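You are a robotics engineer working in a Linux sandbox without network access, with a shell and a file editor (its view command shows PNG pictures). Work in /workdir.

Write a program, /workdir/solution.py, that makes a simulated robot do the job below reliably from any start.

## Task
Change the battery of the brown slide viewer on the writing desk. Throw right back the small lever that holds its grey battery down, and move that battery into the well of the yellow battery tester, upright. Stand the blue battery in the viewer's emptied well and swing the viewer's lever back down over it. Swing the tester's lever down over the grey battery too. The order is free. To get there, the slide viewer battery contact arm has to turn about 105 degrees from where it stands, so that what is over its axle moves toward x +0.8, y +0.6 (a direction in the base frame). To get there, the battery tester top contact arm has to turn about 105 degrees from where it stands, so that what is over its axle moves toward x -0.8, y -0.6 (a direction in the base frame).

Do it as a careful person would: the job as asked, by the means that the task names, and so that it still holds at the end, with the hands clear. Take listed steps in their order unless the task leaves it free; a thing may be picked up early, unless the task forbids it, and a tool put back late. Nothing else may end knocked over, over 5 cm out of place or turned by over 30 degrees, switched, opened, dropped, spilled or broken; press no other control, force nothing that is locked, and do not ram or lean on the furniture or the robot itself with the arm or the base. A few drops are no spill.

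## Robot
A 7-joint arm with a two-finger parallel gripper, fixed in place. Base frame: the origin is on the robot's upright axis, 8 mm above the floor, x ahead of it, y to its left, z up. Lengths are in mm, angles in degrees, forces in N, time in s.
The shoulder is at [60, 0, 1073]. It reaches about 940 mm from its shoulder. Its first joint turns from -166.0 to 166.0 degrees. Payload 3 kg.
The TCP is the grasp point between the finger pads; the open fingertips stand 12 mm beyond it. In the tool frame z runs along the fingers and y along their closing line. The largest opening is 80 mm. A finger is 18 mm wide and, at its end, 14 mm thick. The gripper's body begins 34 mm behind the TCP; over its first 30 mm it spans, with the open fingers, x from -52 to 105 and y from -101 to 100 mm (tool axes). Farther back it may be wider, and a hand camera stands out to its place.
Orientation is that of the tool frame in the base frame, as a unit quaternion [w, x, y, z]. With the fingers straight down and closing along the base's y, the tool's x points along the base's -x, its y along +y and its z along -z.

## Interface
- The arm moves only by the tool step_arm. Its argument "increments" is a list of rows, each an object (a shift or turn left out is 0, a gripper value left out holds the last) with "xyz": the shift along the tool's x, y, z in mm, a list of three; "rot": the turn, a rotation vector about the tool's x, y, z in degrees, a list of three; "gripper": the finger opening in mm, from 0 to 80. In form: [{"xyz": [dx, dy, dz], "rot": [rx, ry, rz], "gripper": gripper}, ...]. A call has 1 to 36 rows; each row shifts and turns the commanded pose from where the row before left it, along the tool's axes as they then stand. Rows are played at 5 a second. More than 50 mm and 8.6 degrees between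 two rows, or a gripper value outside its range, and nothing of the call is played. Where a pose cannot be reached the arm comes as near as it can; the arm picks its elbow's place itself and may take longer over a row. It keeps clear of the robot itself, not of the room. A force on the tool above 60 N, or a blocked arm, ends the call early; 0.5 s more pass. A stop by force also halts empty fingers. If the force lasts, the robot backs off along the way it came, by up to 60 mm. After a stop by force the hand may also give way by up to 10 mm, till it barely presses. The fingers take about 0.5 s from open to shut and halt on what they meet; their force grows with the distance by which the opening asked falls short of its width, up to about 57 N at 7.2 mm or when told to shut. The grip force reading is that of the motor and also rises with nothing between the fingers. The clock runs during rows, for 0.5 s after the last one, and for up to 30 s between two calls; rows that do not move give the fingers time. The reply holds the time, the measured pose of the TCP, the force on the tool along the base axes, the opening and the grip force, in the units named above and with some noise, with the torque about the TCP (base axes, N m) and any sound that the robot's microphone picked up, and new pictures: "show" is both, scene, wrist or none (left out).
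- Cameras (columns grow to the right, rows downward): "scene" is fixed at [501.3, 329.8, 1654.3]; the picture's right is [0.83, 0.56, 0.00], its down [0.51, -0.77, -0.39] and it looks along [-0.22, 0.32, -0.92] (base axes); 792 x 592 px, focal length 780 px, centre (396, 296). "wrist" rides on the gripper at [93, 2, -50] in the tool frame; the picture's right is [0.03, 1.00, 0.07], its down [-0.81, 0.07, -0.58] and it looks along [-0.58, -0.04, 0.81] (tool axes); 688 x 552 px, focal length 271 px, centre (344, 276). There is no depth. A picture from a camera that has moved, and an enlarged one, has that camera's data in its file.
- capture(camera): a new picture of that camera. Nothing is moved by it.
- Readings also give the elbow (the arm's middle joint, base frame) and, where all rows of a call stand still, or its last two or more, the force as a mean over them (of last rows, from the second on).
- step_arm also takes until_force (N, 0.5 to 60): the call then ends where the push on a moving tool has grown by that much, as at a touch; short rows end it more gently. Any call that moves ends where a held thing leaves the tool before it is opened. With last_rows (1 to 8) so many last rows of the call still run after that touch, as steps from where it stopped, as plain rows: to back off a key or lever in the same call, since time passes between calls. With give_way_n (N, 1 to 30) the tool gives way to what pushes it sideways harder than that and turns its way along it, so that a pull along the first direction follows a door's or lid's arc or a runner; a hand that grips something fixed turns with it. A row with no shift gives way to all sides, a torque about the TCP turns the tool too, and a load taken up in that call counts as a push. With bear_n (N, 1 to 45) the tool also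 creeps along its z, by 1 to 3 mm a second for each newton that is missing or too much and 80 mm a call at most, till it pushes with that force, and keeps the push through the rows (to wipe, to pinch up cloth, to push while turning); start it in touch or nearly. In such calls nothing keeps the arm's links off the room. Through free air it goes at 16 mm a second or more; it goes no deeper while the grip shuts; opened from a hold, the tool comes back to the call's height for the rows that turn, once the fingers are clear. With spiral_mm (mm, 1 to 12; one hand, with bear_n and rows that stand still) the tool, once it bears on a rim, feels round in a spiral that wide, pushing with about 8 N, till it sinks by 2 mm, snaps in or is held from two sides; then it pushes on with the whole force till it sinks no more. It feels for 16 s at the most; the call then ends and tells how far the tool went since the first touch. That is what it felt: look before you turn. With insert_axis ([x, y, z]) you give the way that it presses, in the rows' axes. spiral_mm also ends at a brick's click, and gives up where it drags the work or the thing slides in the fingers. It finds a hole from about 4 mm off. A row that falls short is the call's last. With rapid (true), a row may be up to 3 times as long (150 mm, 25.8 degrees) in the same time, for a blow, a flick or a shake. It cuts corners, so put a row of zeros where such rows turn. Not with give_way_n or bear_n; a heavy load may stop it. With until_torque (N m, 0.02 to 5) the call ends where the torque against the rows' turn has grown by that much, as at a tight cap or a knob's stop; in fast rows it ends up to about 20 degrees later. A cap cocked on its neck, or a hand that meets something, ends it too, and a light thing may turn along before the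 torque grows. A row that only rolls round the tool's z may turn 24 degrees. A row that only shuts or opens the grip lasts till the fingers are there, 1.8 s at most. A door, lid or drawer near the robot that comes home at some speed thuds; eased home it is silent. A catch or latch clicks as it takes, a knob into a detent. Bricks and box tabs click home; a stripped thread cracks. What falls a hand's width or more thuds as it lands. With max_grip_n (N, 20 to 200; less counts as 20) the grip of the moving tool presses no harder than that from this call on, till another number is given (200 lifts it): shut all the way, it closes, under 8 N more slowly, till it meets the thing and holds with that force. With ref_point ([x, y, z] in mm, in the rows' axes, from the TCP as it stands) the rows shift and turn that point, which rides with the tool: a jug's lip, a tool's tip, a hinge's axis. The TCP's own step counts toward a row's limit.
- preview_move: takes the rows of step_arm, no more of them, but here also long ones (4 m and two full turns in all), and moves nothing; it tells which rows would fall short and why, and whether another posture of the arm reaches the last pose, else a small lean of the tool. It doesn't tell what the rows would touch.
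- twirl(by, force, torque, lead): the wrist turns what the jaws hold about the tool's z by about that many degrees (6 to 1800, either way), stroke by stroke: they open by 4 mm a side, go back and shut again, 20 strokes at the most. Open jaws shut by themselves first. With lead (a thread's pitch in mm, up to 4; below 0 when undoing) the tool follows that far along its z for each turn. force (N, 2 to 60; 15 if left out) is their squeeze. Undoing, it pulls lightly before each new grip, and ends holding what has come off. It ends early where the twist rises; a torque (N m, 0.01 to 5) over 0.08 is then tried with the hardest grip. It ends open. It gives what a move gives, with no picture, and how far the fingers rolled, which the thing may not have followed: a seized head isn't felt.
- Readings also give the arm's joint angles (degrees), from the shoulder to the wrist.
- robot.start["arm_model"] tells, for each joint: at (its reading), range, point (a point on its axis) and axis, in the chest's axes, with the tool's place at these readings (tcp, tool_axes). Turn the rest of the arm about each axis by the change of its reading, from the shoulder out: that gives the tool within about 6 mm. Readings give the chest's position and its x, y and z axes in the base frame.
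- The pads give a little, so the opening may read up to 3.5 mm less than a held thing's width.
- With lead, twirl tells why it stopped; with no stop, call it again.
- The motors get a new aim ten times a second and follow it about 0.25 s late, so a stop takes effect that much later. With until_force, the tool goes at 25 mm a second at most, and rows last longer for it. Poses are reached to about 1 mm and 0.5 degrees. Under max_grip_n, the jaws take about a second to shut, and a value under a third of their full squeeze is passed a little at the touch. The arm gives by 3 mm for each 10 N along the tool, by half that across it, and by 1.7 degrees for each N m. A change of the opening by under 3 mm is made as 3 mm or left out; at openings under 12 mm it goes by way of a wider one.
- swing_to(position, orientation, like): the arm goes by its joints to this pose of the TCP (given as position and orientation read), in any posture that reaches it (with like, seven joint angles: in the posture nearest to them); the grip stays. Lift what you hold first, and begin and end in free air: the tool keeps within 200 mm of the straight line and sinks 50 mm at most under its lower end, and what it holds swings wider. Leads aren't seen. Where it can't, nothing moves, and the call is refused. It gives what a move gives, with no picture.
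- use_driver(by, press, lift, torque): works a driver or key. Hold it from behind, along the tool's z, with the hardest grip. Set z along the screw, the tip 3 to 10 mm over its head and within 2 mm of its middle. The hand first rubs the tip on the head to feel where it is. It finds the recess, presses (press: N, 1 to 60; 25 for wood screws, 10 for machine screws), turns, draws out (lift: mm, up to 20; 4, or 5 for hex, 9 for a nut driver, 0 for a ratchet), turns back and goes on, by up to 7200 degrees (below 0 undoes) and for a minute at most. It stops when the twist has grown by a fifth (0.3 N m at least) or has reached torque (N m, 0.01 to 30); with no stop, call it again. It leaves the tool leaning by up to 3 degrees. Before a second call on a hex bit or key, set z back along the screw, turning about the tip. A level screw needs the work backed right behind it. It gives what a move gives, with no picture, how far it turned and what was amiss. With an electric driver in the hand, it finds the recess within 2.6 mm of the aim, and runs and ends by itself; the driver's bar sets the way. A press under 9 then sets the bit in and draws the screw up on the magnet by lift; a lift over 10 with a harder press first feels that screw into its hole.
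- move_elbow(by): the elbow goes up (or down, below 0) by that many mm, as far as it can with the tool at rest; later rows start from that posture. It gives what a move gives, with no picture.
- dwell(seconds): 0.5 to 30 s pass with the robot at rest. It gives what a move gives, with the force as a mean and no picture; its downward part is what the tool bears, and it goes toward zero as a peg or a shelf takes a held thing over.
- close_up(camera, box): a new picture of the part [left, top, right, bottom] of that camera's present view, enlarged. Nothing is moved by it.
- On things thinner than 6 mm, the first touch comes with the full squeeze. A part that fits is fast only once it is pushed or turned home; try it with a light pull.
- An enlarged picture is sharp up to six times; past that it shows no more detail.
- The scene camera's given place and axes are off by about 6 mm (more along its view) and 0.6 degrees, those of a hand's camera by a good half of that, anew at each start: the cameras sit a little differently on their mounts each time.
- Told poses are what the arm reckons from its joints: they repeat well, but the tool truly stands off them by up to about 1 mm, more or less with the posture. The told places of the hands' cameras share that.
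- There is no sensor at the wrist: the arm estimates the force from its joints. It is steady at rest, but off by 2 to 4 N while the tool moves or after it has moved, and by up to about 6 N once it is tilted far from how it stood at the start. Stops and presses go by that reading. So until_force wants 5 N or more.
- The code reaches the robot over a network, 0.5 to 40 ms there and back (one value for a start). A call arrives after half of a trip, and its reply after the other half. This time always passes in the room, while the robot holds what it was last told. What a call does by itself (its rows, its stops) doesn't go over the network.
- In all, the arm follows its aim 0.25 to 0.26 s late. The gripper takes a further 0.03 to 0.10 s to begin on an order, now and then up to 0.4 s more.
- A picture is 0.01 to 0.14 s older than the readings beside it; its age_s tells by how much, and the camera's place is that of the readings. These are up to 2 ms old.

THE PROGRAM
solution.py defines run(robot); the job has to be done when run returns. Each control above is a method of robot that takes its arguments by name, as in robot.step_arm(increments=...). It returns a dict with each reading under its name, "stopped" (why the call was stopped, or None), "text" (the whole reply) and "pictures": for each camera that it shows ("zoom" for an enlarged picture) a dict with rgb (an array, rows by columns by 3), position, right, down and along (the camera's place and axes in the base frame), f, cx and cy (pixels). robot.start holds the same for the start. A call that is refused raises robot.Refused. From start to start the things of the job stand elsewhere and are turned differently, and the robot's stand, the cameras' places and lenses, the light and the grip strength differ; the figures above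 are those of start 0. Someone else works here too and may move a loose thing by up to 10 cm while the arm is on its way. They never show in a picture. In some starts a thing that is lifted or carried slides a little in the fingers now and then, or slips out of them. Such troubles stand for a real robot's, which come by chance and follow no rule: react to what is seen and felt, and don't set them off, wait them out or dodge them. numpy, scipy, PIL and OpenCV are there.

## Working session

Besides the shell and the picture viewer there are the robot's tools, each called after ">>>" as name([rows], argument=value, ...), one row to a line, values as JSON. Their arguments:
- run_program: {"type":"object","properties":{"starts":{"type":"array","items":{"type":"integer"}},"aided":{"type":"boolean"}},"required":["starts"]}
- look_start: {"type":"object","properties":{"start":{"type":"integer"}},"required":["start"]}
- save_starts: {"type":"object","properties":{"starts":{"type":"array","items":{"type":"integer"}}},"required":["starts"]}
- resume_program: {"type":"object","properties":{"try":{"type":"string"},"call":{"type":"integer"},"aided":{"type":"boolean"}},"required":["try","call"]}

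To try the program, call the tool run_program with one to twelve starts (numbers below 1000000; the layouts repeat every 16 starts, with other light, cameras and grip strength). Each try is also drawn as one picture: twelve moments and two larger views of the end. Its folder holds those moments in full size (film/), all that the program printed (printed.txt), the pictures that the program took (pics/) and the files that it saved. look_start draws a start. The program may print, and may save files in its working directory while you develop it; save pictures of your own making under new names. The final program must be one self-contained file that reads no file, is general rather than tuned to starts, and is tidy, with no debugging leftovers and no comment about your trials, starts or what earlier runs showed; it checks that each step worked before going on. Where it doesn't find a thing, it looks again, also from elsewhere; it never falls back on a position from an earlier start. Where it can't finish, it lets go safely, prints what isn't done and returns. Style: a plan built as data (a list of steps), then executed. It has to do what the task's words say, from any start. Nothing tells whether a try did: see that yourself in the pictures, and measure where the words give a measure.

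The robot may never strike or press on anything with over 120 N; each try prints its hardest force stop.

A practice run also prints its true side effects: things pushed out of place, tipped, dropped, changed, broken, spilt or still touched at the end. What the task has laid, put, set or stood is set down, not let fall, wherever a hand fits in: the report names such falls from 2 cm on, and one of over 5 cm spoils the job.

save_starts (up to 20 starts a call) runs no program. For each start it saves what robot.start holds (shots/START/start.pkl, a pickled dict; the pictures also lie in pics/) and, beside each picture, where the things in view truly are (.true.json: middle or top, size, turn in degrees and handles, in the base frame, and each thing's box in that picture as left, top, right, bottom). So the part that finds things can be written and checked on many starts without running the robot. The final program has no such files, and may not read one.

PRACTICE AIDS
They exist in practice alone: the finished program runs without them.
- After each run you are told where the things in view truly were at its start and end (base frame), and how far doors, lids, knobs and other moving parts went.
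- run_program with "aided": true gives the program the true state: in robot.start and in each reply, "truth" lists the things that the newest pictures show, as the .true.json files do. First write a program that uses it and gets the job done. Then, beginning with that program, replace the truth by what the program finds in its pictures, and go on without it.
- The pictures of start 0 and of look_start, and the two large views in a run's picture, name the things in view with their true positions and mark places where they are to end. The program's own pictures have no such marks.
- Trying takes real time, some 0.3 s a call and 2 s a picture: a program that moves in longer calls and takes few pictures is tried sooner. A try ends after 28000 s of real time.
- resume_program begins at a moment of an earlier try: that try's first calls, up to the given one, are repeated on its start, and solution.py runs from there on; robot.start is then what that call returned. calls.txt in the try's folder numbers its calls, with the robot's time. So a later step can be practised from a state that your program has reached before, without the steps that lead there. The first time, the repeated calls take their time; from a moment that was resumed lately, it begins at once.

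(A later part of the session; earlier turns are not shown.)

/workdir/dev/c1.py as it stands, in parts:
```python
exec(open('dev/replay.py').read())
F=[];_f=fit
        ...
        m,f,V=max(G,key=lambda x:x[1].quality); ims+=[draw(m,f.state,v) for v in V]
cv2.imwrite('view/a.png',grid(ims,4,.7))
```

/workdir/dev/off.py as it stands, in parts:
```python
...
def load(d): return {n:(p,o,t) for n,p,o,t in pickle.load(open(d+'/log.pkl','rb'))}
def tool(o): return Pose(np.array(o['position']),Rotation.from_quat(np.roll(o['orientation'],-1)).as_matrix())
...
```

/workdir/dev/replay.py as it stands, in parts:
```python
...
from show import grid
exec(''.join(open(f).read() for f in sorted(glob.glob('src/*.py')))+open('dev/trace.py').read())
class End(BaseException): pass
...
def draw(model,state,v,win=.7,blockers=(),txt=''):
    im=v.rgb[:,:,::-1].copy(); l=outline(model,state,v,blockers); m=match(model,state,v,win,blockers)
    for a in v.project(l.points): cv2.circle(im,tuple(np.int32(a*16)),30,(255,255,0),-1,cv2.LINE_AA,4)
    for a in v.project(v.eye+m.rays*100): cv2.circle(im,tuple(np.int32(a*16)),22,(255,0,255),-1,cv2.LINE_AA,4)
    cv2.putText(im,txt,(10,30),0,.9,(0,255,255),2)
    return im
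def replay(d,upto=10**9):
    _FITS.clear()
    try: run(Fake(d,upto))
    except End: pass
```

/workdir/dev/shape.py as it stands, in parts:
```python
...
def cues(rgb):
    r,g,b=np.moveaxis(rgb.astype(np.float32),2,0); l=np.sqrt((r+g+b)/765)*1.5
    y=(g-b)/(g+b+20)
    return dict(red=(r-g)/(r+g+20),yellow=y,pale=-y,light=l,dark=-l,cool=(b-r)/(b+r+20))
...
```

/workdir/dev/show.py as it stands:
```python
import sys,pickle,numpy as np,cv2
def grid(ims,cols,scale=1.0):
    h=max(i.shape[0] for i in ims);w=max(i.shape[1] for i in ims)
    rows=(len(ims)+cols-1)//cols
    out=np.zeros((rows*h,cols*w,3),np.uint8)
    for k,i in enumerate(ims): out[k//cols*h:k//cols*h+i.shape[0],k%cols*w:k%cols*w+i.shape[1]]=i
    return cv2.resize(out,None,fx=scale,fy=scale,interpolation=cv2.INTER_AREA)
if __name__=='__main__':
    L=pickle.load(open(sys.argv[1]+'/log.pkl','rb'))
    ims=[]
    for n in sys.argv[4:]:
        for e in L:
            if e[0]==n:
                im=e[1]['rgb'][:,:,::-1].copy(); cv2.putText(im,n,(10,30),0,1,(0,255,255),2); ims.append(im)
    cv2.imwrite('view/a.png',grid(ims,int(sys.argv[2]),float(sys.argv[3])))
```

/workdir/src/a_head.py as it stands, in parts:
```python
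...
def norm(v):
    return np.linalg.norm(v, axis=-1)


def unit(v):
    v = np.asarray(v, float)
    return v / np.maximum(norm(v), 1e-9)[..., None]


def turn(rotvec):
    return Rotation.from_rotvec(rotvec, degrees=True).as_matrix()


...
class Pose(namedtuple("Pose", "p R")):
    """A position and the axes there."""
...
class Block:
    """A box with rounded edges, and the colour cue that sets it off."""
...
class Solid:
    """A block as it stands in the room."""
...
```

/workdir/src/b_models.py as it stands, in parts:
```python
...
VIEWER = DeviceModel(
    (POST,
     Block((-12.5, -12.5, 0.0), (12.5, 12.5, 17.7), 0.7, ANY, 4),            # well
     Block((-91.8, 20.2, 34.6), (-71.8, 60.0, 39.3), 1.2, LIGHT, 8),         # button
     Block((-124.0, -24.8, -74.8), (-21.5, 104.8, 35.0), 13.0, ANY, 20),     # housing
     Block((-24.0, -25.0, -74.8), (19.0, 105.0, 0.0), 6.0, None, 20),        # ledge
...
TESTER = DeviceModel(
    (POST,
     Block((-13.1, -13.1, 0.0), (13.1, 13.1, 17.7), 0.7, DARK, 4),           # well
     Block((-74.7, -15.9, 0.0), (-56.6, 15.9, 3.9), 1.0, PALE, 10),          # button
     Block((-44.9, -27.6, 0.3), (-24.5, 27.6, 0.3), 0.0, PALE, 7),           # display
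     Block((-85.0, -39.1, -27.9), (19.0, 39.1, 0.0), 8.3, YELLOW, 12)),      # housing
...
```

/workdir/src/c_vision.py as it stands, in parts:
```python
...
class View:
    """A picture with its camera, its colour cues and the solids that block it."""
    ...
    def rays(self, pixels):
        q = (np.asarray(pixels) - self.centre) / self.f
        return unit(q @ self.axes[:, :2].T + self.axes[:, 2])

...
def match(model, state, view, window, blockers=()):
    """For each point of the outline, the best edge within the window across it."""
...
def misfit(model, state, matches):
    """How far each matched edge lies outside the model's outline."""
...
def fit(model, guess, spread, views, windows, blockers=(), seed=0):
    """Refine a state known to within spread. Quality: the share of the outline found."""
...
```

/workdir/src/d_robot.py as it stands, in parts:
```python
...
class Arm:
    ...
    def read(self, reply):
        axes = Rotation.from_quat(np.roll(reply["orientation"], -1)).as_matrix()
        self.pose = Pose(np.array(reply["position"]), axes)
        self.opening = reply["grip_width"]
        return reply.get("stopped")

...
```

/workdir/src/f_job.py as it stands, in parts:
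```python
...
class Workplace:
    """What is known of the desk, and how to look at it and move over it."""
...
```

```bash
cd /workdir && cp -r src src_010 && sed -i "s#glob.glob('src/\*.py')#glob.glob(__import__('os').environ.get('SRC','src')+'/*.py')#" dev/replay.py && cat > dev/v1.py <<'E'
exec(open('dev/replay.py').read())
# usage: cols scale run:fit,fit ...
ims=[];_r2=refit
for a in sys.argv[3:]:
    d,ids=a.split(':'); ids=list(map(int,ids.split(',')))
    def refit(*a):
        f=_r2(*a)
        if len(_FITS)>max(ids): raise End
        return f
    with contextlib.redirect_stdout(io.StringIO()): replay('runs/'+d)
    for i in ids:
        m,f,V,bl,g=_FITS[i]
        for v in V: ims.append(draw(m,f.state,v,.6,bl,f'{d} {i} q{f.quality:.2f}'))
cv2.imwrite('view/a.png',grid(ims,int(sys.argv[1]),float(sys.argv[2])))
E
export OMP_NUM_THREADS=1; time python dev/v1.py 3 0.9 010_start2:27,50 010_start5:27 010_start6:30 010_start10:18,48
```

```text
real	1m46.947s
user	1m46.654s
sys	0m0.248s
```

View /workdir/view/a.png

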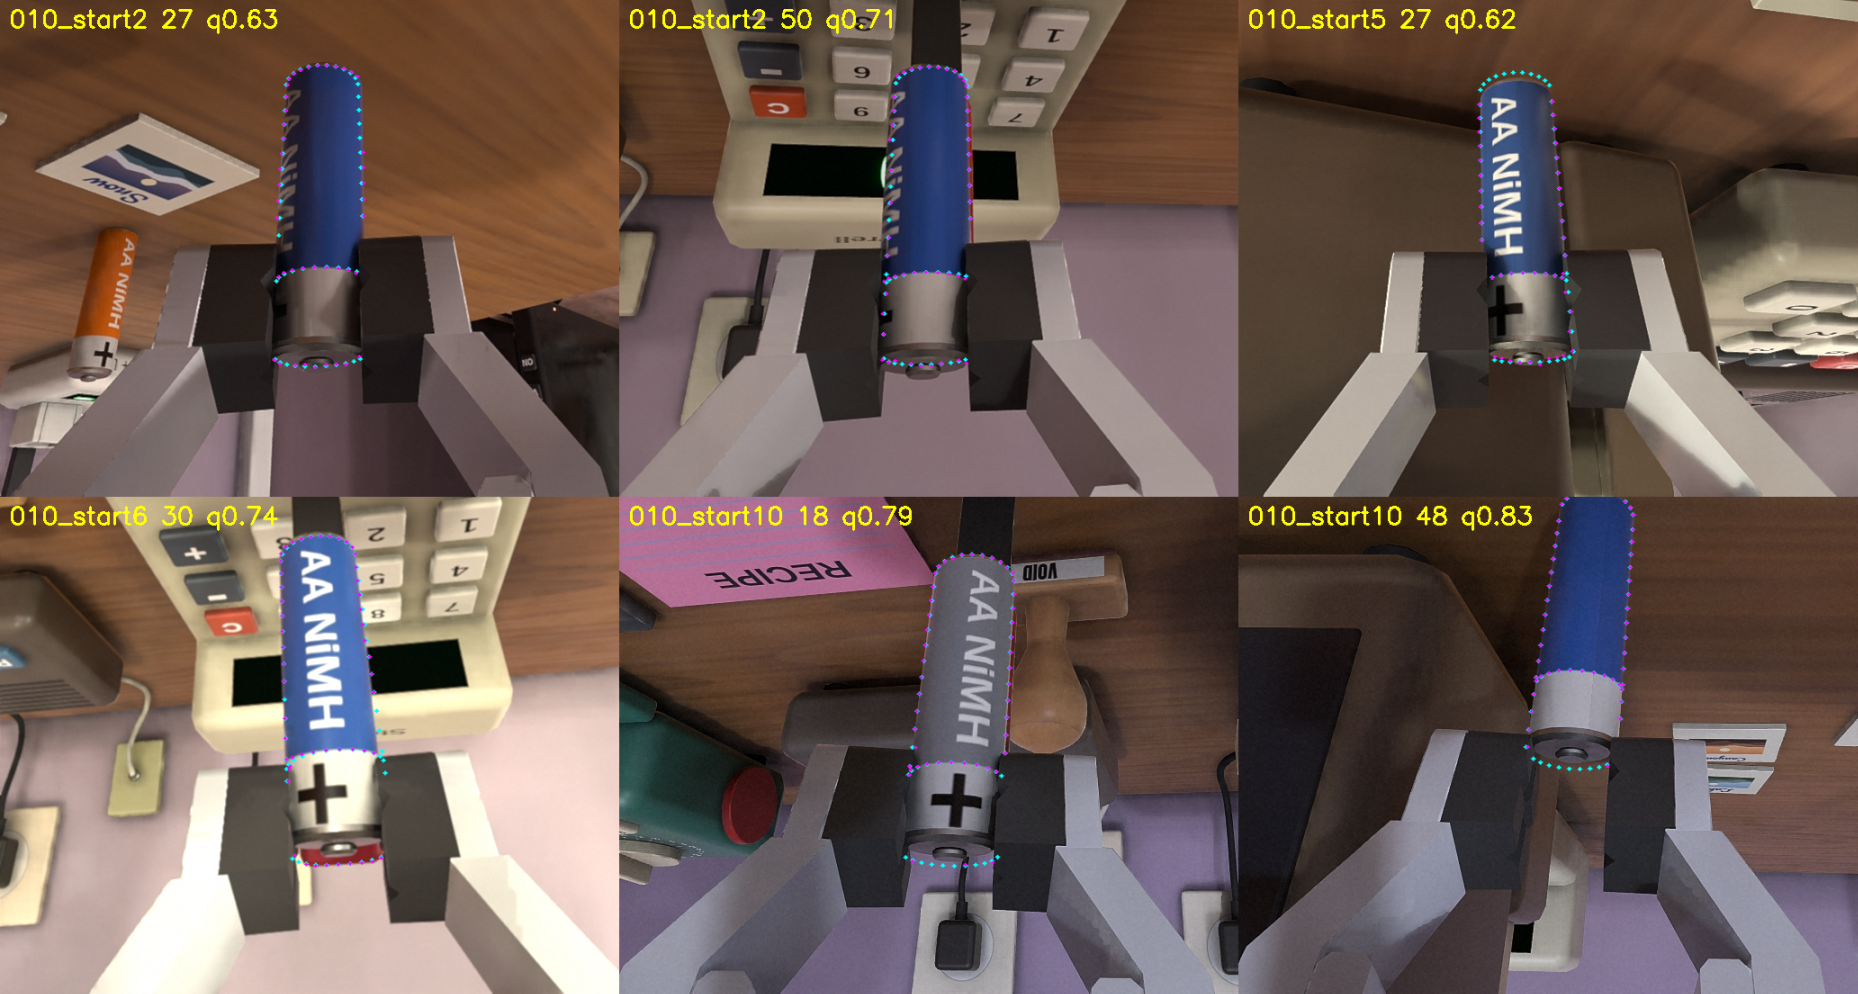

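```bash
cd /workdir && cat > dev/h1.py <<'E'
import pickle,glob,sys,numpy as np
from scipy.spatial.transform import Rotation
np.set_printoptions(precision=0,suppress=True,linewidth=200)
for d in sorted(glob.glob(f'runs/{sys.argv[1]}_start*'),key=lambda d:int(d.split('start')[1])):
    L=pickle.load(open(d+'/rec.pkl','rb')); out=[]
    for i,(n,k,o) in enumerate(L):
        if 'position' in o: last=o
        if o['pictures'] and i>2 and 5<last['grip_width']<17 and o.get('truth'):
            T=o['truth']; T=T['things'] if isinstance(T,dict) else T
            bs=[t for t in T if t['name']=='battery']; R=Rotation.from_quat(np.roll(last['orientation'],-1)).as_matrix()
            if not bs: continue
            b=min(bs,key=lambda b:np.linalg.norm(np.subtract(b['centre'],last['position'])))
            c=np.subtract(b['centre'],last['position'])@R
            s='(%.1f %.1f p%.0f t%d)'%(c[0],c[2],np.degrees(np.arcsin(-R[2,0])),b['tilt'])
            if not out or out[-1]!=s: out.append(s)
            F=last['finger_force']
    print(d[9:],F,' '.join(out))
E
python dev/h1.py 010
```

```text
start1 25.9 (6.5 20.7 p18 t0) (6.6 20.9 p18 t0) (6.6 20.8 p18 t0) (6.7 20.0 p18 t0)
start2 40.1 (6.9 17.6 p22 t1) (6.8 18.0 p22 t0) (6.4 17.4 p22 t0) (6.3 17.4 p22 t0) (6.2 17.0 p22 t0) (6.1 17.7 p18 t1) (5.8 17.0 p21 t3) (5.7 17.0 p22 t4) (5.6 16.9 p22 t4) (5.5 17.6 p22 t4) (5.7 16.9 p22 t3) (5.0 17.5 p18 t1)
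start3 41.3 (8.1 18.7 p22 t0) (8.1 18.7 p22 t1) (8.0 17.9 p22 t1) (7.9 17.9 p22 t1) (7.3 19.0 p22 t0) (6.7 19.8 p18 t0) (5.7 20.1 p18 t0) (6.3 19.1 p18 t0) (6.6 19.9 p18 t0) (6.3 19.7 p18 t0)
start4 48.2 (7.8 17.1 p22 t1) (8.1 16.7 p22 t0) (8.6 17.4 p22 t0) (8.5 17.3 p22 t0) (8.3 17.5 p22 t0) (7.3 16.9 p22 t0) (7.8 17.5 p22 t0) (7.2 16.9 p22 t0)
start5 36.9 (5.9 18.2 p18 t0) (5.8 18.1 p18 t1) (5.2 18.3 p18 t0) (5.1 18.3 p18 t0) (5.6 18.6 p18 t0) (4.4 19.7 p18 t0) (4.0 20.2 p18 t0) (3.5 20.7 p18 t0) (3.4 20.8 p18 t0) (3.7 20.5 p17 t1)
start6 48.2 (11.6 21.4 p26 t2) (11.4 20.9 p26 t0) (11.5 21.1 p26 t0) (11.1 20.7 p26 t0) (8.7 21.6 p23 t1) (10.5 25.3 p22 t1) (10.4 25.8 p22 t1) (11.4 26.5 p17 t6)
start7 44.2 (5.9 16.2 p18 t1) (6.3 16.1 p18 t1) (6.0 17.0 p18 t1) (6.0 16.9 p18 t1) (6.5 16.6 p18 t0) (4.0 17.0 p18 t0) (4.8 16.7 p18 t0) (5.2 17.1 p18 t0) (4.4 16.8 p18 t0)
start8 53.5 (8.1 18.1 p22 t1) (8.1 18.4 p22 t0) (7.8 18.9 p22 t0) (8.1 17.8 p22 t0) (8.9 18.3 p22 t1) (7.9 18.2 p21 t1) (8.7 18.3 p21 t1) (8.6 18.6 p21 t1)
start9 53.9 (8.6 21.5 p22 t0) (8.7 21.3 p22 t0) (9.1 20.9 p22 t1) (9.0 21.0 p22 t1) (8.3 20.7 p22 t0) (8.9 23.0 p22 t1) (8.8 23.1 p21 t1) (8.9 22.7 p21 t1) (8.9 22.8 p21 t1) (8.7 23.0 p21 t1)
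start10 24.7 (8.2 19.1 p22 t0) (8.5 20.4 p22 t0) (9.0 20.5 p22 t0) (8.9 20.4 p22 t0) (8.6 20.6 p18 t4) (12.4 31.9 p22 t0) (12.8 34.3 p19 t3) (13.0 34.3 p19 t3) (13.3 34.5 p19 t2)
start11 49.1 (9.4 19.3 p22 t0) (9.1 19.6 p22 t0) (9.7 19.1 p22 t0) (8.8 19.9 p22 t0) (9.6 19.5 p22 t0) (10.2 19.3 p22 t0) (9.4 19.3 p22 t0) (9.7 20.1 p22 t0) (9.3 19.3 p22 t0)
start12 33.1 (8.1 18.2 p22 t1) (7.5 18.2 p22 t0) (8.0 18.0 p22 t0) (8.0 18.1 p22 t0) (8.3 18.2 p22 t0) (5.7 19.2 p18 t1) (5.7 18.9 p18 t1) (5.5 19.0 p18 t1) (5.5 18.9 p18 t1) (5.3 18.9 p18 t1)
```

```bash
cd /workdir && mkdir -p cache && cat > dev/cache.py <<'E'
exec(open('dev/replay.py').read())
import copy
_look=Workplace.look
def look(s,points=None):
    v=_look(s,points); v.tool=s.arm.pose; v.K=copy.deepcopy(_R[0].K); v.wide=points is None; ALL.append(v); return v
Workplace.look=look
for d in sys.argv[1:]:
    ALL=[]
    with contextlib.redirect_stdout(io.StringIO()): replay('runs/'+d)
    sol=lambda S:[(s.block.lo-s.block.radius,s.block.hi+s.block.radius,s.block.radius,s.origin,s.axes,s.scale) for s in S]
    views=[dict(pic=dict(rgb=v.rgb,f=v.f,cx=v.centre[0]+.5,cy=v.centre[1]+.5),eye=v.eye,axes=v.axes,tool=tuple(v.tool),K=v.K,wide=v.wide,bl=sol(v.blockers)) for v in ALL]
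    fits=[('V' if m is VIEWER else 'T' if m is TESTER else 'B' if m.cues[0].any() else 'G',f.state,f.quality,[ALL.index(v) for v in V],sol(bl),g) for m,f,V,bl,g in _FITS]
    pickle.dump((views,fits),open(f'cache/{d}.pkl','wb')); print(d,len(views),len(fits))
E
cat > dev/lc.py <<'E'
exec(open('dev/replay.py').read())
refit=_refit
np.set_printoptions(precision=2)
def _sol(S): return [Solid(Block(lo,hi,r,spacing=1000),o,a,s) for lo,hi,r,o,a,s in S]
def lc(d):
    views,fits=pickle.load(open(f'cache/{d}.pkl','rb')); C={}
    def mk(i):
        if i not in C:
            x=views[i]; v=View(x['pic'],x['eye'],x['axes']); v.tool=Pose(*x['tool']); v.K=x['K']; v.blockers=_sol(x['bl']); C[i]=v
        return C[i]
    return views,fits,mk
E
export OMP_NUM_THREADS=1; (python dev/cache.py 010_start{1,2,3,4,5} & python dev/cache.py 010_start{6,7,8,9,10,11,12}; wait)
```

```text
010_start1 79 37
010_start2 67 78
010_start3 67 54
010_start4 71 60
010_start5 67 74
010_start6 65 55
010_start7 63 54
010_start8 73 56
010_start9 67 55
010_start10 63 75
010_start11 63 54
010_start12 65 54
```

```bash
cd /workdir && cat > dev/ba2.py <<'E'
exec(open('dev/lc.py').read())
from scipy.optimize import least_squares
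import types
for s in range(1,13):
    views,fits,mk=lc(f'010_start{s}'); G=[]
    for n,st,q,vi,bl,g in fits:
        if n in 'VT' and q>.6:
            m=VIEWER if n=='V' else TESTER
            l,w=[mk(vi[-1]).K[x] for x in (('slide viewer battery contact arm','slide viewer battery well') if n=='V' else ('battery tester top contact arm','battery tester well'))]
            key=(n,tuple(w['top']),l['now'])
            Ms=[match(m,fit(m,st,[1,1,1,.3,0,0],[mk(i)],(1,.6),_sol(bl)).state,mk(i),.6,_sol(bl)) for i in vi]
            for x in G:
                if x[0]==key: x[3].extend(Ms); break
            else: G.append([key,m,st,Ms])
    G=[g for g in G if len(g[3])>3]
    def F(y,use):
        c=y[:8]*use; E=[]
        for (key,m,st,Ms),x in zip(G,y[9:].reshape(-1,5)):
            M2=[]
            for M in Ms:
                v=M.view; r=M.rays@v.axes; p=r[:,:2]/r[:,2:]; p=p*(1+c[6]/100+c[7]/100*(p**2).sum(1,keepdims=True))
                Q=v.tool.R@turn(c[:3])@v.tool.R.T
                M2.append(M._replace(view=types.SimpleNamespace(eye=v.tool.p+Q@(v.eye-v.tool.p)+v.tool.R@c[3:6]),rays=unit(np.c_[p,np.ones(len(p))])@(Q@v.axes).T))
            E.append(misfit(m,np.r_[x[:4],y[8],x[4]],M2))
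        return np.r_[np.concatenate(E),y[:8]*.05]
    y0=np.r_[np.zeros(8),G[0][2][4],np.ravel([g[2][[0,1,2,3,5]] for g in G])]
    print('start',s,'first z err %.1f k %.3f'%(G[0][2][2]-G[0][0][1][2],G[0][2][4]))
    for use in ([0]*8,[1,1,1,0,0,0,0,0],[1,1,1,1,1,1,1,1]):
        r=least_squares(F,y0,args=(np.array(use),),loss='soft_l1',f_scale=.15,x_scale='jac',max_nfev=15)
        e=np.array([(x[:3]-g[0][1])@turn(Z*x[3]) for g,x in zip(G,r.x[9:].reshape(-1,5))])
        print('   res %.3f'%np.mean(abs(r.fun)),r.x[:sum(use)],'k %.3f'%r.x[8],'err',e.mean(0))
E
OMP_NUM_THREADS=1 timeout 560 python dev/ba2.py
```

```text
start 1 first z err 1.1 k 0.935
   res 0.300 [] k 0.936 err [-0.85  1.09  1.09]
   res 0.242 [-0.03 -0.21  0.37] k 0.937 err [-0.42  1.    1.02]
   res 0.238 [-0.03 -0.12  0.37 -0.89 11.99 -1.06  0.13 -0.22] k 0.936 err [ 0.11 13.01  2.18]
start 2 first z err -2.0 k 0.960
   res 0.232 [] k 0.959 err [-1.22  1.27 -1.69]
   res 0.195 [ 0.07 -0.31 -0.07] k 0.959 err [-0.57  1.12 -1.67]
   res 0.193 [ 0.08 -0.29 -0.06 -0.27  0.57 -0.9  -0.08  0.12] k 0.959 err [-0.27  1.67 -0.88]
start 3 first z err -1.2 k 0.937
   res 0.191 [] k 0.936 err [-0.69 -0.42 -1.4 ]
   res 0.175 [ 0.04 -0.06  0.14] k 0.936 err [-0.56 -0.5  -1.43]
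   res 0.164 [ 0.04 -0.03  0.13 -0.08 -1.78 -1.63 -0.09 -0.24] k 0.936 err [-0.39 -2.28 -0.07]
start 4 first z err -2.3 k 0.934
   res 0.240 [] k 0.933 err [-0.37 -0.6  -1.62]
   res 0.202 [ 0.13 -0.05 -0.23] k 0.933 err [-0.32 -0.83 -1.63]
   res 0.187 [ 0.1  -0.06 -0.25  0.46 -1.3  -1.1  -0.08 -0.18] k 0.932 err [-0.68 -2.06 -0.75]
start 5 first z err -1.1 k 0.932
   res 0.258 [] k 0.932 err [-0.62  0.05 -0.91]
   res 0.224 [ 0.13 -0.17  0.24] k 0.932 err [-0.27 -0.17 -0.94]
   res 0.215 [  0.12  -0.01   0.23   1.06 -30.25   0.25  -0.59  -0.01] k 0.933 err [ -0.95 -30.45  -1.84]
start 6 first z err -0.1 k 1.064
   res 0.258 [] k 1.061 err [ 0.6   0.23 -0.75]
   res 0.216 [0.15 0.22 0.16] k 1.061 err [ 0.11 -0.06 -0.72]
   res 0.204 [ 0.14  0.3   0.15 -1.41 15.02 -1.73 -0.14 -0.22] k 1.061 err [ 1.56 14.96  0.6 ]
start 7 first z err -3.3 k 0.935
   res 0.252 [] k 0.931 err [-0.51  1.5  -2.38]
   res 0.199 [ 0.01  0.13 -0.32] k 0.931 err [-0.8   1.49 -2.3 ]
   res 0.190 [-0.    0.18 -0.33  0.32  0.37 -1.33 -0.09 -0.4 ] k 0.931 err [-1.07  1.87 -1.26]
start 8 first z err -0.7 k 0.935
   res 0.198 [] k 0.933 err [ 0.06 -0.49 -0.83]
   res 0.192 [ 0.06  0.13 -0.04] k 0.933 err [-0.19 -0.58 -0.83]
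   res 0.183 [ 0.06  0.16 -0.05 -0.02 -4.89 -1.04  0.1  -0.09] k 0.933 err [-0.32 -5.47  0.27]
start 9 first z err -0.7 k 1.084
   res 0.235 [] k 1.081 err [ 0.34 -0.96 -1.04]
   res 0.210 [-0.08  0.19 -0.13] k 1.082 err [-0.06 -0.78 -1.04]
   res 0.202 [-0.08  0.19 -0.13  0.29 -0.92 -1.03 -0.03 -0.01] k 1.082 err [-0.33 -1.7  -0.11]
start 10 first z err -0.1 k 0.973
   res 0.182 [] k 0.973 err [-0.1   0.24 -0.41]
   res 0.174 [0.1  0.09 0.02] k 0.973 err [-0.28  0.02 -0.45]
   res 0.170 [ 0.11  0.13  0.02  0.57 15.66 -0.33  0.01 -0.11] k 0.973 err [-0.92 15.68 -0.18]
start 11 first z err -0.5 k 1.033
   res 0.216 [] k 1.033 err [ 0.36  1.3  -0.91]
   res 0.203 [ 0.08  0.14 -0.06] k 1.033 err [ 0.06  1.14 -0.93]
   res 0.198 [ 0.08  0.16 -0.06 -0.51  2.55 -1.15 -0.05 -0.11] k 1.033 err [0.61 3.68 0.09]
start 12 first z err -1.2 k 0.948
   res 0.193 [] k 0.948 err [-0.58  0.55 -1.01]
   res 0.181 [ 0.03 -0.15 -0.01] k 0.947 err [-0.31  0.5  -0.96]
   res 0.174 [ 0.05 -0.15 -0.01 -0.17  0.12 -0.66  0.15 -0.07] k 0.947 err [-0.28  0.59 -0.13]
```

```bash
cd /workdir && ls && cat src/a_head.py src/b_models.py
```

```text
cache
dev
mont.py
pics
runs
shots
solution.py
src
src_010
start0
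t.txt
v.txt
view
"""Change the slide viewer's battery and put the old one into the battery tester.

Things are measured by fitting the outlines of simple shape models to pictures
of the hand camera. Both devices are light and their levers stiff, so a lever is
gripped by its sides and the hand turns with it, a short stroke at a time.
Lengths are in mm and angles in degrees.
"""
import contextlib
import itertools
from collections import namedtuple

import cv2
import numpy as np
from scipy.ndimage import gaussian_filter1d
from scipy.spatial.transform import Rotation

X, Y, Z = np.eye(3)

SHUT, BACK = 2.0, 110.0     # a lever's angle on a battery, and thrown right back
LEVER_PLAY = 3.5            # how near to those it has to be seen
TOUCH, GUARD = 6, 12        # N: at setting down, and at meeting something unexpected
ATTEMPTS = 6                # at each step of the plan


class Failure(Exception):
    """A step did not work."""


# ---------------------------------------------------------------- geometry

def norm(v):
    return np.linalg.norm(v, axis=-1)


def unit(v):
    v = np.asarray(v, float)
    return v / np.maximum(norm(v), 1e-9)[..., None]


def turn(rotvec):
    return Rotation.from_rotvec(rotvec, degrees=True).as_matrix()


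def rotvec_of(matrix):
    return Rotation.from_matrix(matrix).as_rotvec(degrees=True)


def heading(yaw):
    return np.array([np.cos(np.radians(yaw)), np.sin(np.radians(yaw)), 0.0])


def yaw_of(v):
    return float(np.degrees(np.arctan2(v[1], v[0])))


def wrap(angle):
    return (angle + 180) % 360 - 180


def at_height(point, z):
    return np.array([point[0], point[1], z])


def tool_axes(yaw, pitch):
    """Fingers down, then swung by pitch toward yaw, the way the camera looks."""
    return turn(Z * yaw) @ turn(Y * (180 - pitch))


class Pose(namedtuple("Pose", "p R")):
    """A position and the axes there."""

    def raised(self, by):
        return Pose(self.p + by * Z, self.R)

    def inverse(self):
        return Pose(-self.p @ self.R, self.R.T)

    def carry(self, other):
        """The other pose, given in this one's frame."""
        return Pose(self.p + self.R @ other.p, self.R @ other.R)

    def offset(self, other):
        """The distance and the angle to the other pose."""
        return np.array([norm(other.p - self.p), norm(rotvec_of(self.R.T @ other.R))])


class Block:
    """A box with rounded edges, and the colour cue that sets it off."""

    def __init__(self, lo, hi, radius=0.0, cue=None, spacing=5.0):
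        self.lo, self.hi = np.add(lo, radius), np.subtract(hi, radius)
        self.radius, self.cue = radius, cue
        self.edges = []
        for i, a, b in itertools.product(range(3), (-1, 1), (-1, 1)):
            first, second = a * np.eye(3)[i - 1], b * np.eye(3)[i - 2]
            half = (self.hi - self.lo) / 2
            count = int(round(2 * half[i] / spacing))
            for n in range(count):
                along = np.eye(3)[i] * 0.9 * ((2 * n + 1) / count - 1)
                self.edges.append((self.lo + half * (1 + first + second + along), first, second))
        corners = list(itertools.product(*zip(self.lo, self.hi)))
        self.points = np.array([e[0] for e in self.edges] + corners)


class Solid:
    """A block as it stands in the room."""

    def __init__(self, block, origin, axes, scale=1.0):
        self.block, self.origin, self.axes, self.scale = block, origin, axes, scale
        self.radius = block.radius * scale

    def local(self, points):
        return (points - self.origin) @ self.axes / self.scale

    def points(self):
        return self.origin + self.scale * self.block.points @ self.axes.T

    def distance(self, points):
        q = self.local(points)
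        out = np.maximum(self.block.lo - q, q - self.block.hi)
        return (norm(np.maximum(out, 0)) + np.minimum(out.max(-1), 0)) * self.scale - self.radius

    def hides(self, eye, points):
        start = self.local(eye)
        way = self.local(points) - start + 1e-9
        margin = 0.7 * self.block.radius
        ends = np.array([(self.block.lo - margin - start) / way,
                         (self.block.hi + margin - start) / way])
        enter, leave = ends.min(0).max(1), ends.max(0).min(1)
        return (enter > 0) & (enter < leave) & (enter < 1 - 1.5 / norm(way))


def gap(some, others):
    """The least distance between two groups of solids."""
    least = np.inf
    for group, rest in ((some, others), (others, some)):
        points = np.vstack([s.points() for s in group])
        radii = np.concatenate([np.full(len(s.block.points), s.radius) for s in group])
        least = min(least, *((s.distance(points) - radii).min() for s in rest))
    return least


# ------------------------------------------------------------ shape models

# How a part differs from what lies around it, in the cues (red, yellow, light).
RED, YELLOW, PALE, LIGHT, DARK, ANY = X, Y, -Y, Z, -Z, np.zeros(3)

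Mark = namedtuple("Mark", "link point along faces radius cue")


class Model:
    """Marks on the edges of a shape, on rigid links that a state vector places."""

    def __init__(self, blocks=(), marks=()):
        self.blocks = list(blocks)
        marks = list(marks) + [
            Mark(link, point, np.cross(second, first), (first, second), block.radius, block.cue)
            for link, block in self.blocks if block.cue is not None
            for point, first, second in block.edges]
        self.links, self.points, self.along, self.faces, self.radii, self.cues = (
            np.array(column) for column in zip(*marks))

    def frames(self, state):
        """The links' origins and axes, and the scale."""
        raise NotImplementedError

    def place(self, state):
        origins, axes, scale = self.frames(state)
        axes = np.array(axes)[self.links]
        points = np.array(origins)[self.links] + scale * np.einsum("nij,nj->ni", axes, self.points)
        return (points, np.einsum("nij,nj->ni", axes, self.along),
                np.einsum("nij,nfj->nfi", axes, self.faces), scale * self.radii)

    def solids(self, state):
        origins, axes, scale = self.frames(state)
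        return [Solid(block, origins[link], axes[link], scale) for link, block in self.blocks]


class DeviceModel(Model):
    """A device with a well and a lever. State: x, y, z, yaw, scale, lever angle.

    The origin is the middle of the well's floor, and x points to the lever's axle.
    """

    def __init__(self, body, lever, axle, floor):
        super().__init__([(0, b) for b in body] + [(1, b) for b in lever])
        self.axle, self.floor = np.array(axle), floor

    def frames(self, state):
        axes = turn(Z * state[3])
        axle = state[:3] + state[4] * axes @ self.axle
        return (state[:3], axle), (axes, axes @ turn(Y * state[5])), state[4]

    def on_lever(self, state, radius):
        (_, axle), (_, axes), scale = self.frames(state)
        return axle - scale * radius * axes[:, 0]


class BatteryModel(Model):
    """An AA cell. State: the middle of its foot, the direction to its plus end, scale."""

    RADIUS, BAND, SHOULDER, LENGTH = 7.05, 37.6, 48.6, 50.3

    def __init__(self, cue):
        marks = []
        for yaw, z in itertools.product(range(0, 360, 90), np.linspace(3, 45, 15)):
            marks.append(Mark(0, z * Z, -Z, (heading(yaw), heading(yaw + 90)), self.RADIUS,
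                              cue if z < self.BAND else ANY))
        for out in map(heading, range(0, 360, 15)):
            rim, along = (self.RADIUS - 0.8) * out, np.cross(Z, out)
            marks += [Mark(0, rim + 0.8 * Z, -along, (out, -Z), 0.8, ANY),
                      Mark(0, rim + (self.SHOULDER - 0.8) * Z, along, (out, Z), 0.8, ANY),
                      Mark(0, self.RADIUS * out + self.BAND * Z, -along, (out, ANY), 0.0, LIGHT)]
        super().__init__([(0, Block((-7, -7, 0), (7, 7, self.LENGTH), 6.5))], marks)

    def frames(self, state):
        axis = unit(state[3:6])
        side = unit(np.cross(axis, (0.5, -0.7, -0.5)))
        return (state[:3],), (np.column_stack([side, np.cross(axis, side), axis]),), state[6]


class FingerModel(Model):
    """The fingers as the hand camera shows them. State: shift, turn about the camera."""

    def __init__(self, edges, tool, eye, opening):
        self.tool, self.eye = tool, eye
        marks = []
        for (start, end, outward, cue), side in itertools.product(edges, (1, -1)):
            mirror = np.array([1, side, 1])
            start, end = (mirror * (np.array(p) + Y * opening / 2) for p in (start, end))
            sight = start - (eye - tool.p) @ tool.R
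            along = unit(end - start)
            along *= np.sign(np.cross(along, sight) @ (mirror * outward))
            marks += [Mark(0, start + t * (end - start), along, (-sight, sight), 0.0, cue)
                      for t in np.linspace(0.15, 0.85, 7)]
        super().__init__(marks=marks)

    def frames(self, state):
        skew = turn(state[3:])
        origin = self.eye + state[:3] + skew @ (self.tool.p - self.eye)
        return (origin,), (skew @ self.tool.R,), 1.0


FINGER = (Block((-9.5, 0, -5), (9.5, 14.5, 12), 0.5), Block((-10.5, 7, -36), (10.5, 28, -5), 0.5))
PALM = Block((-21, -101, -70), (21, 101, -34), 1, spacing=10)
WRIST = (Block((-53, -16, -75), (-20, 16, -44), 1),
         Block((-32, -104, -105), (32, 104, -60), 8, spacing=25),
         Block((-55, -55, -250), (55, 55, -100), 25, spacing=25),
         Block((20, -16, -90), (85, 16, -60), 2, spacing=12))
CAMERA_CASE = Block((-16, -16, -32), (16, 16, 1), 1)

# Edges of one finger's dark pad: start, end, outward direction and cue.
PAD_EDGES = (((8.7, 9.7, -4.6), (8.7, 9.7, 9.5), Y, DARK),
             ((8.7, 1.0, 11.2), (8.7, 9.7, 11.2), Z, ANY),
             ((8.7, 9.7, 11.2), (8.7, 13.4, 11.2), Z, LIGHT),
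             ((8.7, 8.25, -4.6), (-8.7, 8.25, -4.6), Y, DARK),
             ((-8.7, 0.0, -4.3), (-8.7, 8.25, -4.3), -X, ANY))


LEVER = (Block((-45.5, -7.8, -3.1), (3.0, 7.8, 3.1), 2.1, RED),
         Block((-26.8, -7.1, -3.8), (-12.6, 7.1, -3.1), 0.0, YELLOW, 4))     # contact plate
POST = Block((16.6, -5.8, 0.0), (23.2, 5.8, 50.6), 0.7, DARK, 6)

VIEWER = DeviceModel(
    (POST,
     Block((-12.5, -12.5, 0.0), (12.5, 12.5, 17.7), 0.7, ANY, 4),            # well
     Block((-91.8, 20.2, 34.6), (-71.8, 60.0, 39.3), 1.2, LIGHT, 8),         # button
     Block((-124.0, -24.8, -74.8), (-21.5, 104.8, 35.0), 13.0, ANY, 20),     # housing
     Block((-24.0, -25.0, -74.8), (19.0, 105.0, 0.0), 6.0, None, 20),        # ledge
     Block((-8.0, 28.0, 0.0), (10.0, 92.0, 24.0), 1.0, None, 15)),           # slide slot
    LEVER, axle=(20.1, 0.0, 53.6), floor=74.8)

TESTER = DeviceModel(
    (POST,
     Block((-13.1, -13.1, 0.0), (13.1, 13.1, 17.7), 0.7, DARK, 4),           # well
     Block((-74.7, -15.9, 0.0), (-56.6, 15.9, 3.9), 1.0, PALE, 10),          # button
     Block((-44.9, -27.6, 0.3), (-24.5, 27.6, 0.3), 0.0, PALE, 7),           # display
     Block((-85.0, -39.1, -27.9), (19.0, 39.1, 0.0), 8.3, YELLOW, 12)),      # housing
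    LEVER, axle=(20.1, 0.0, 53.6), floor=27.9)
```

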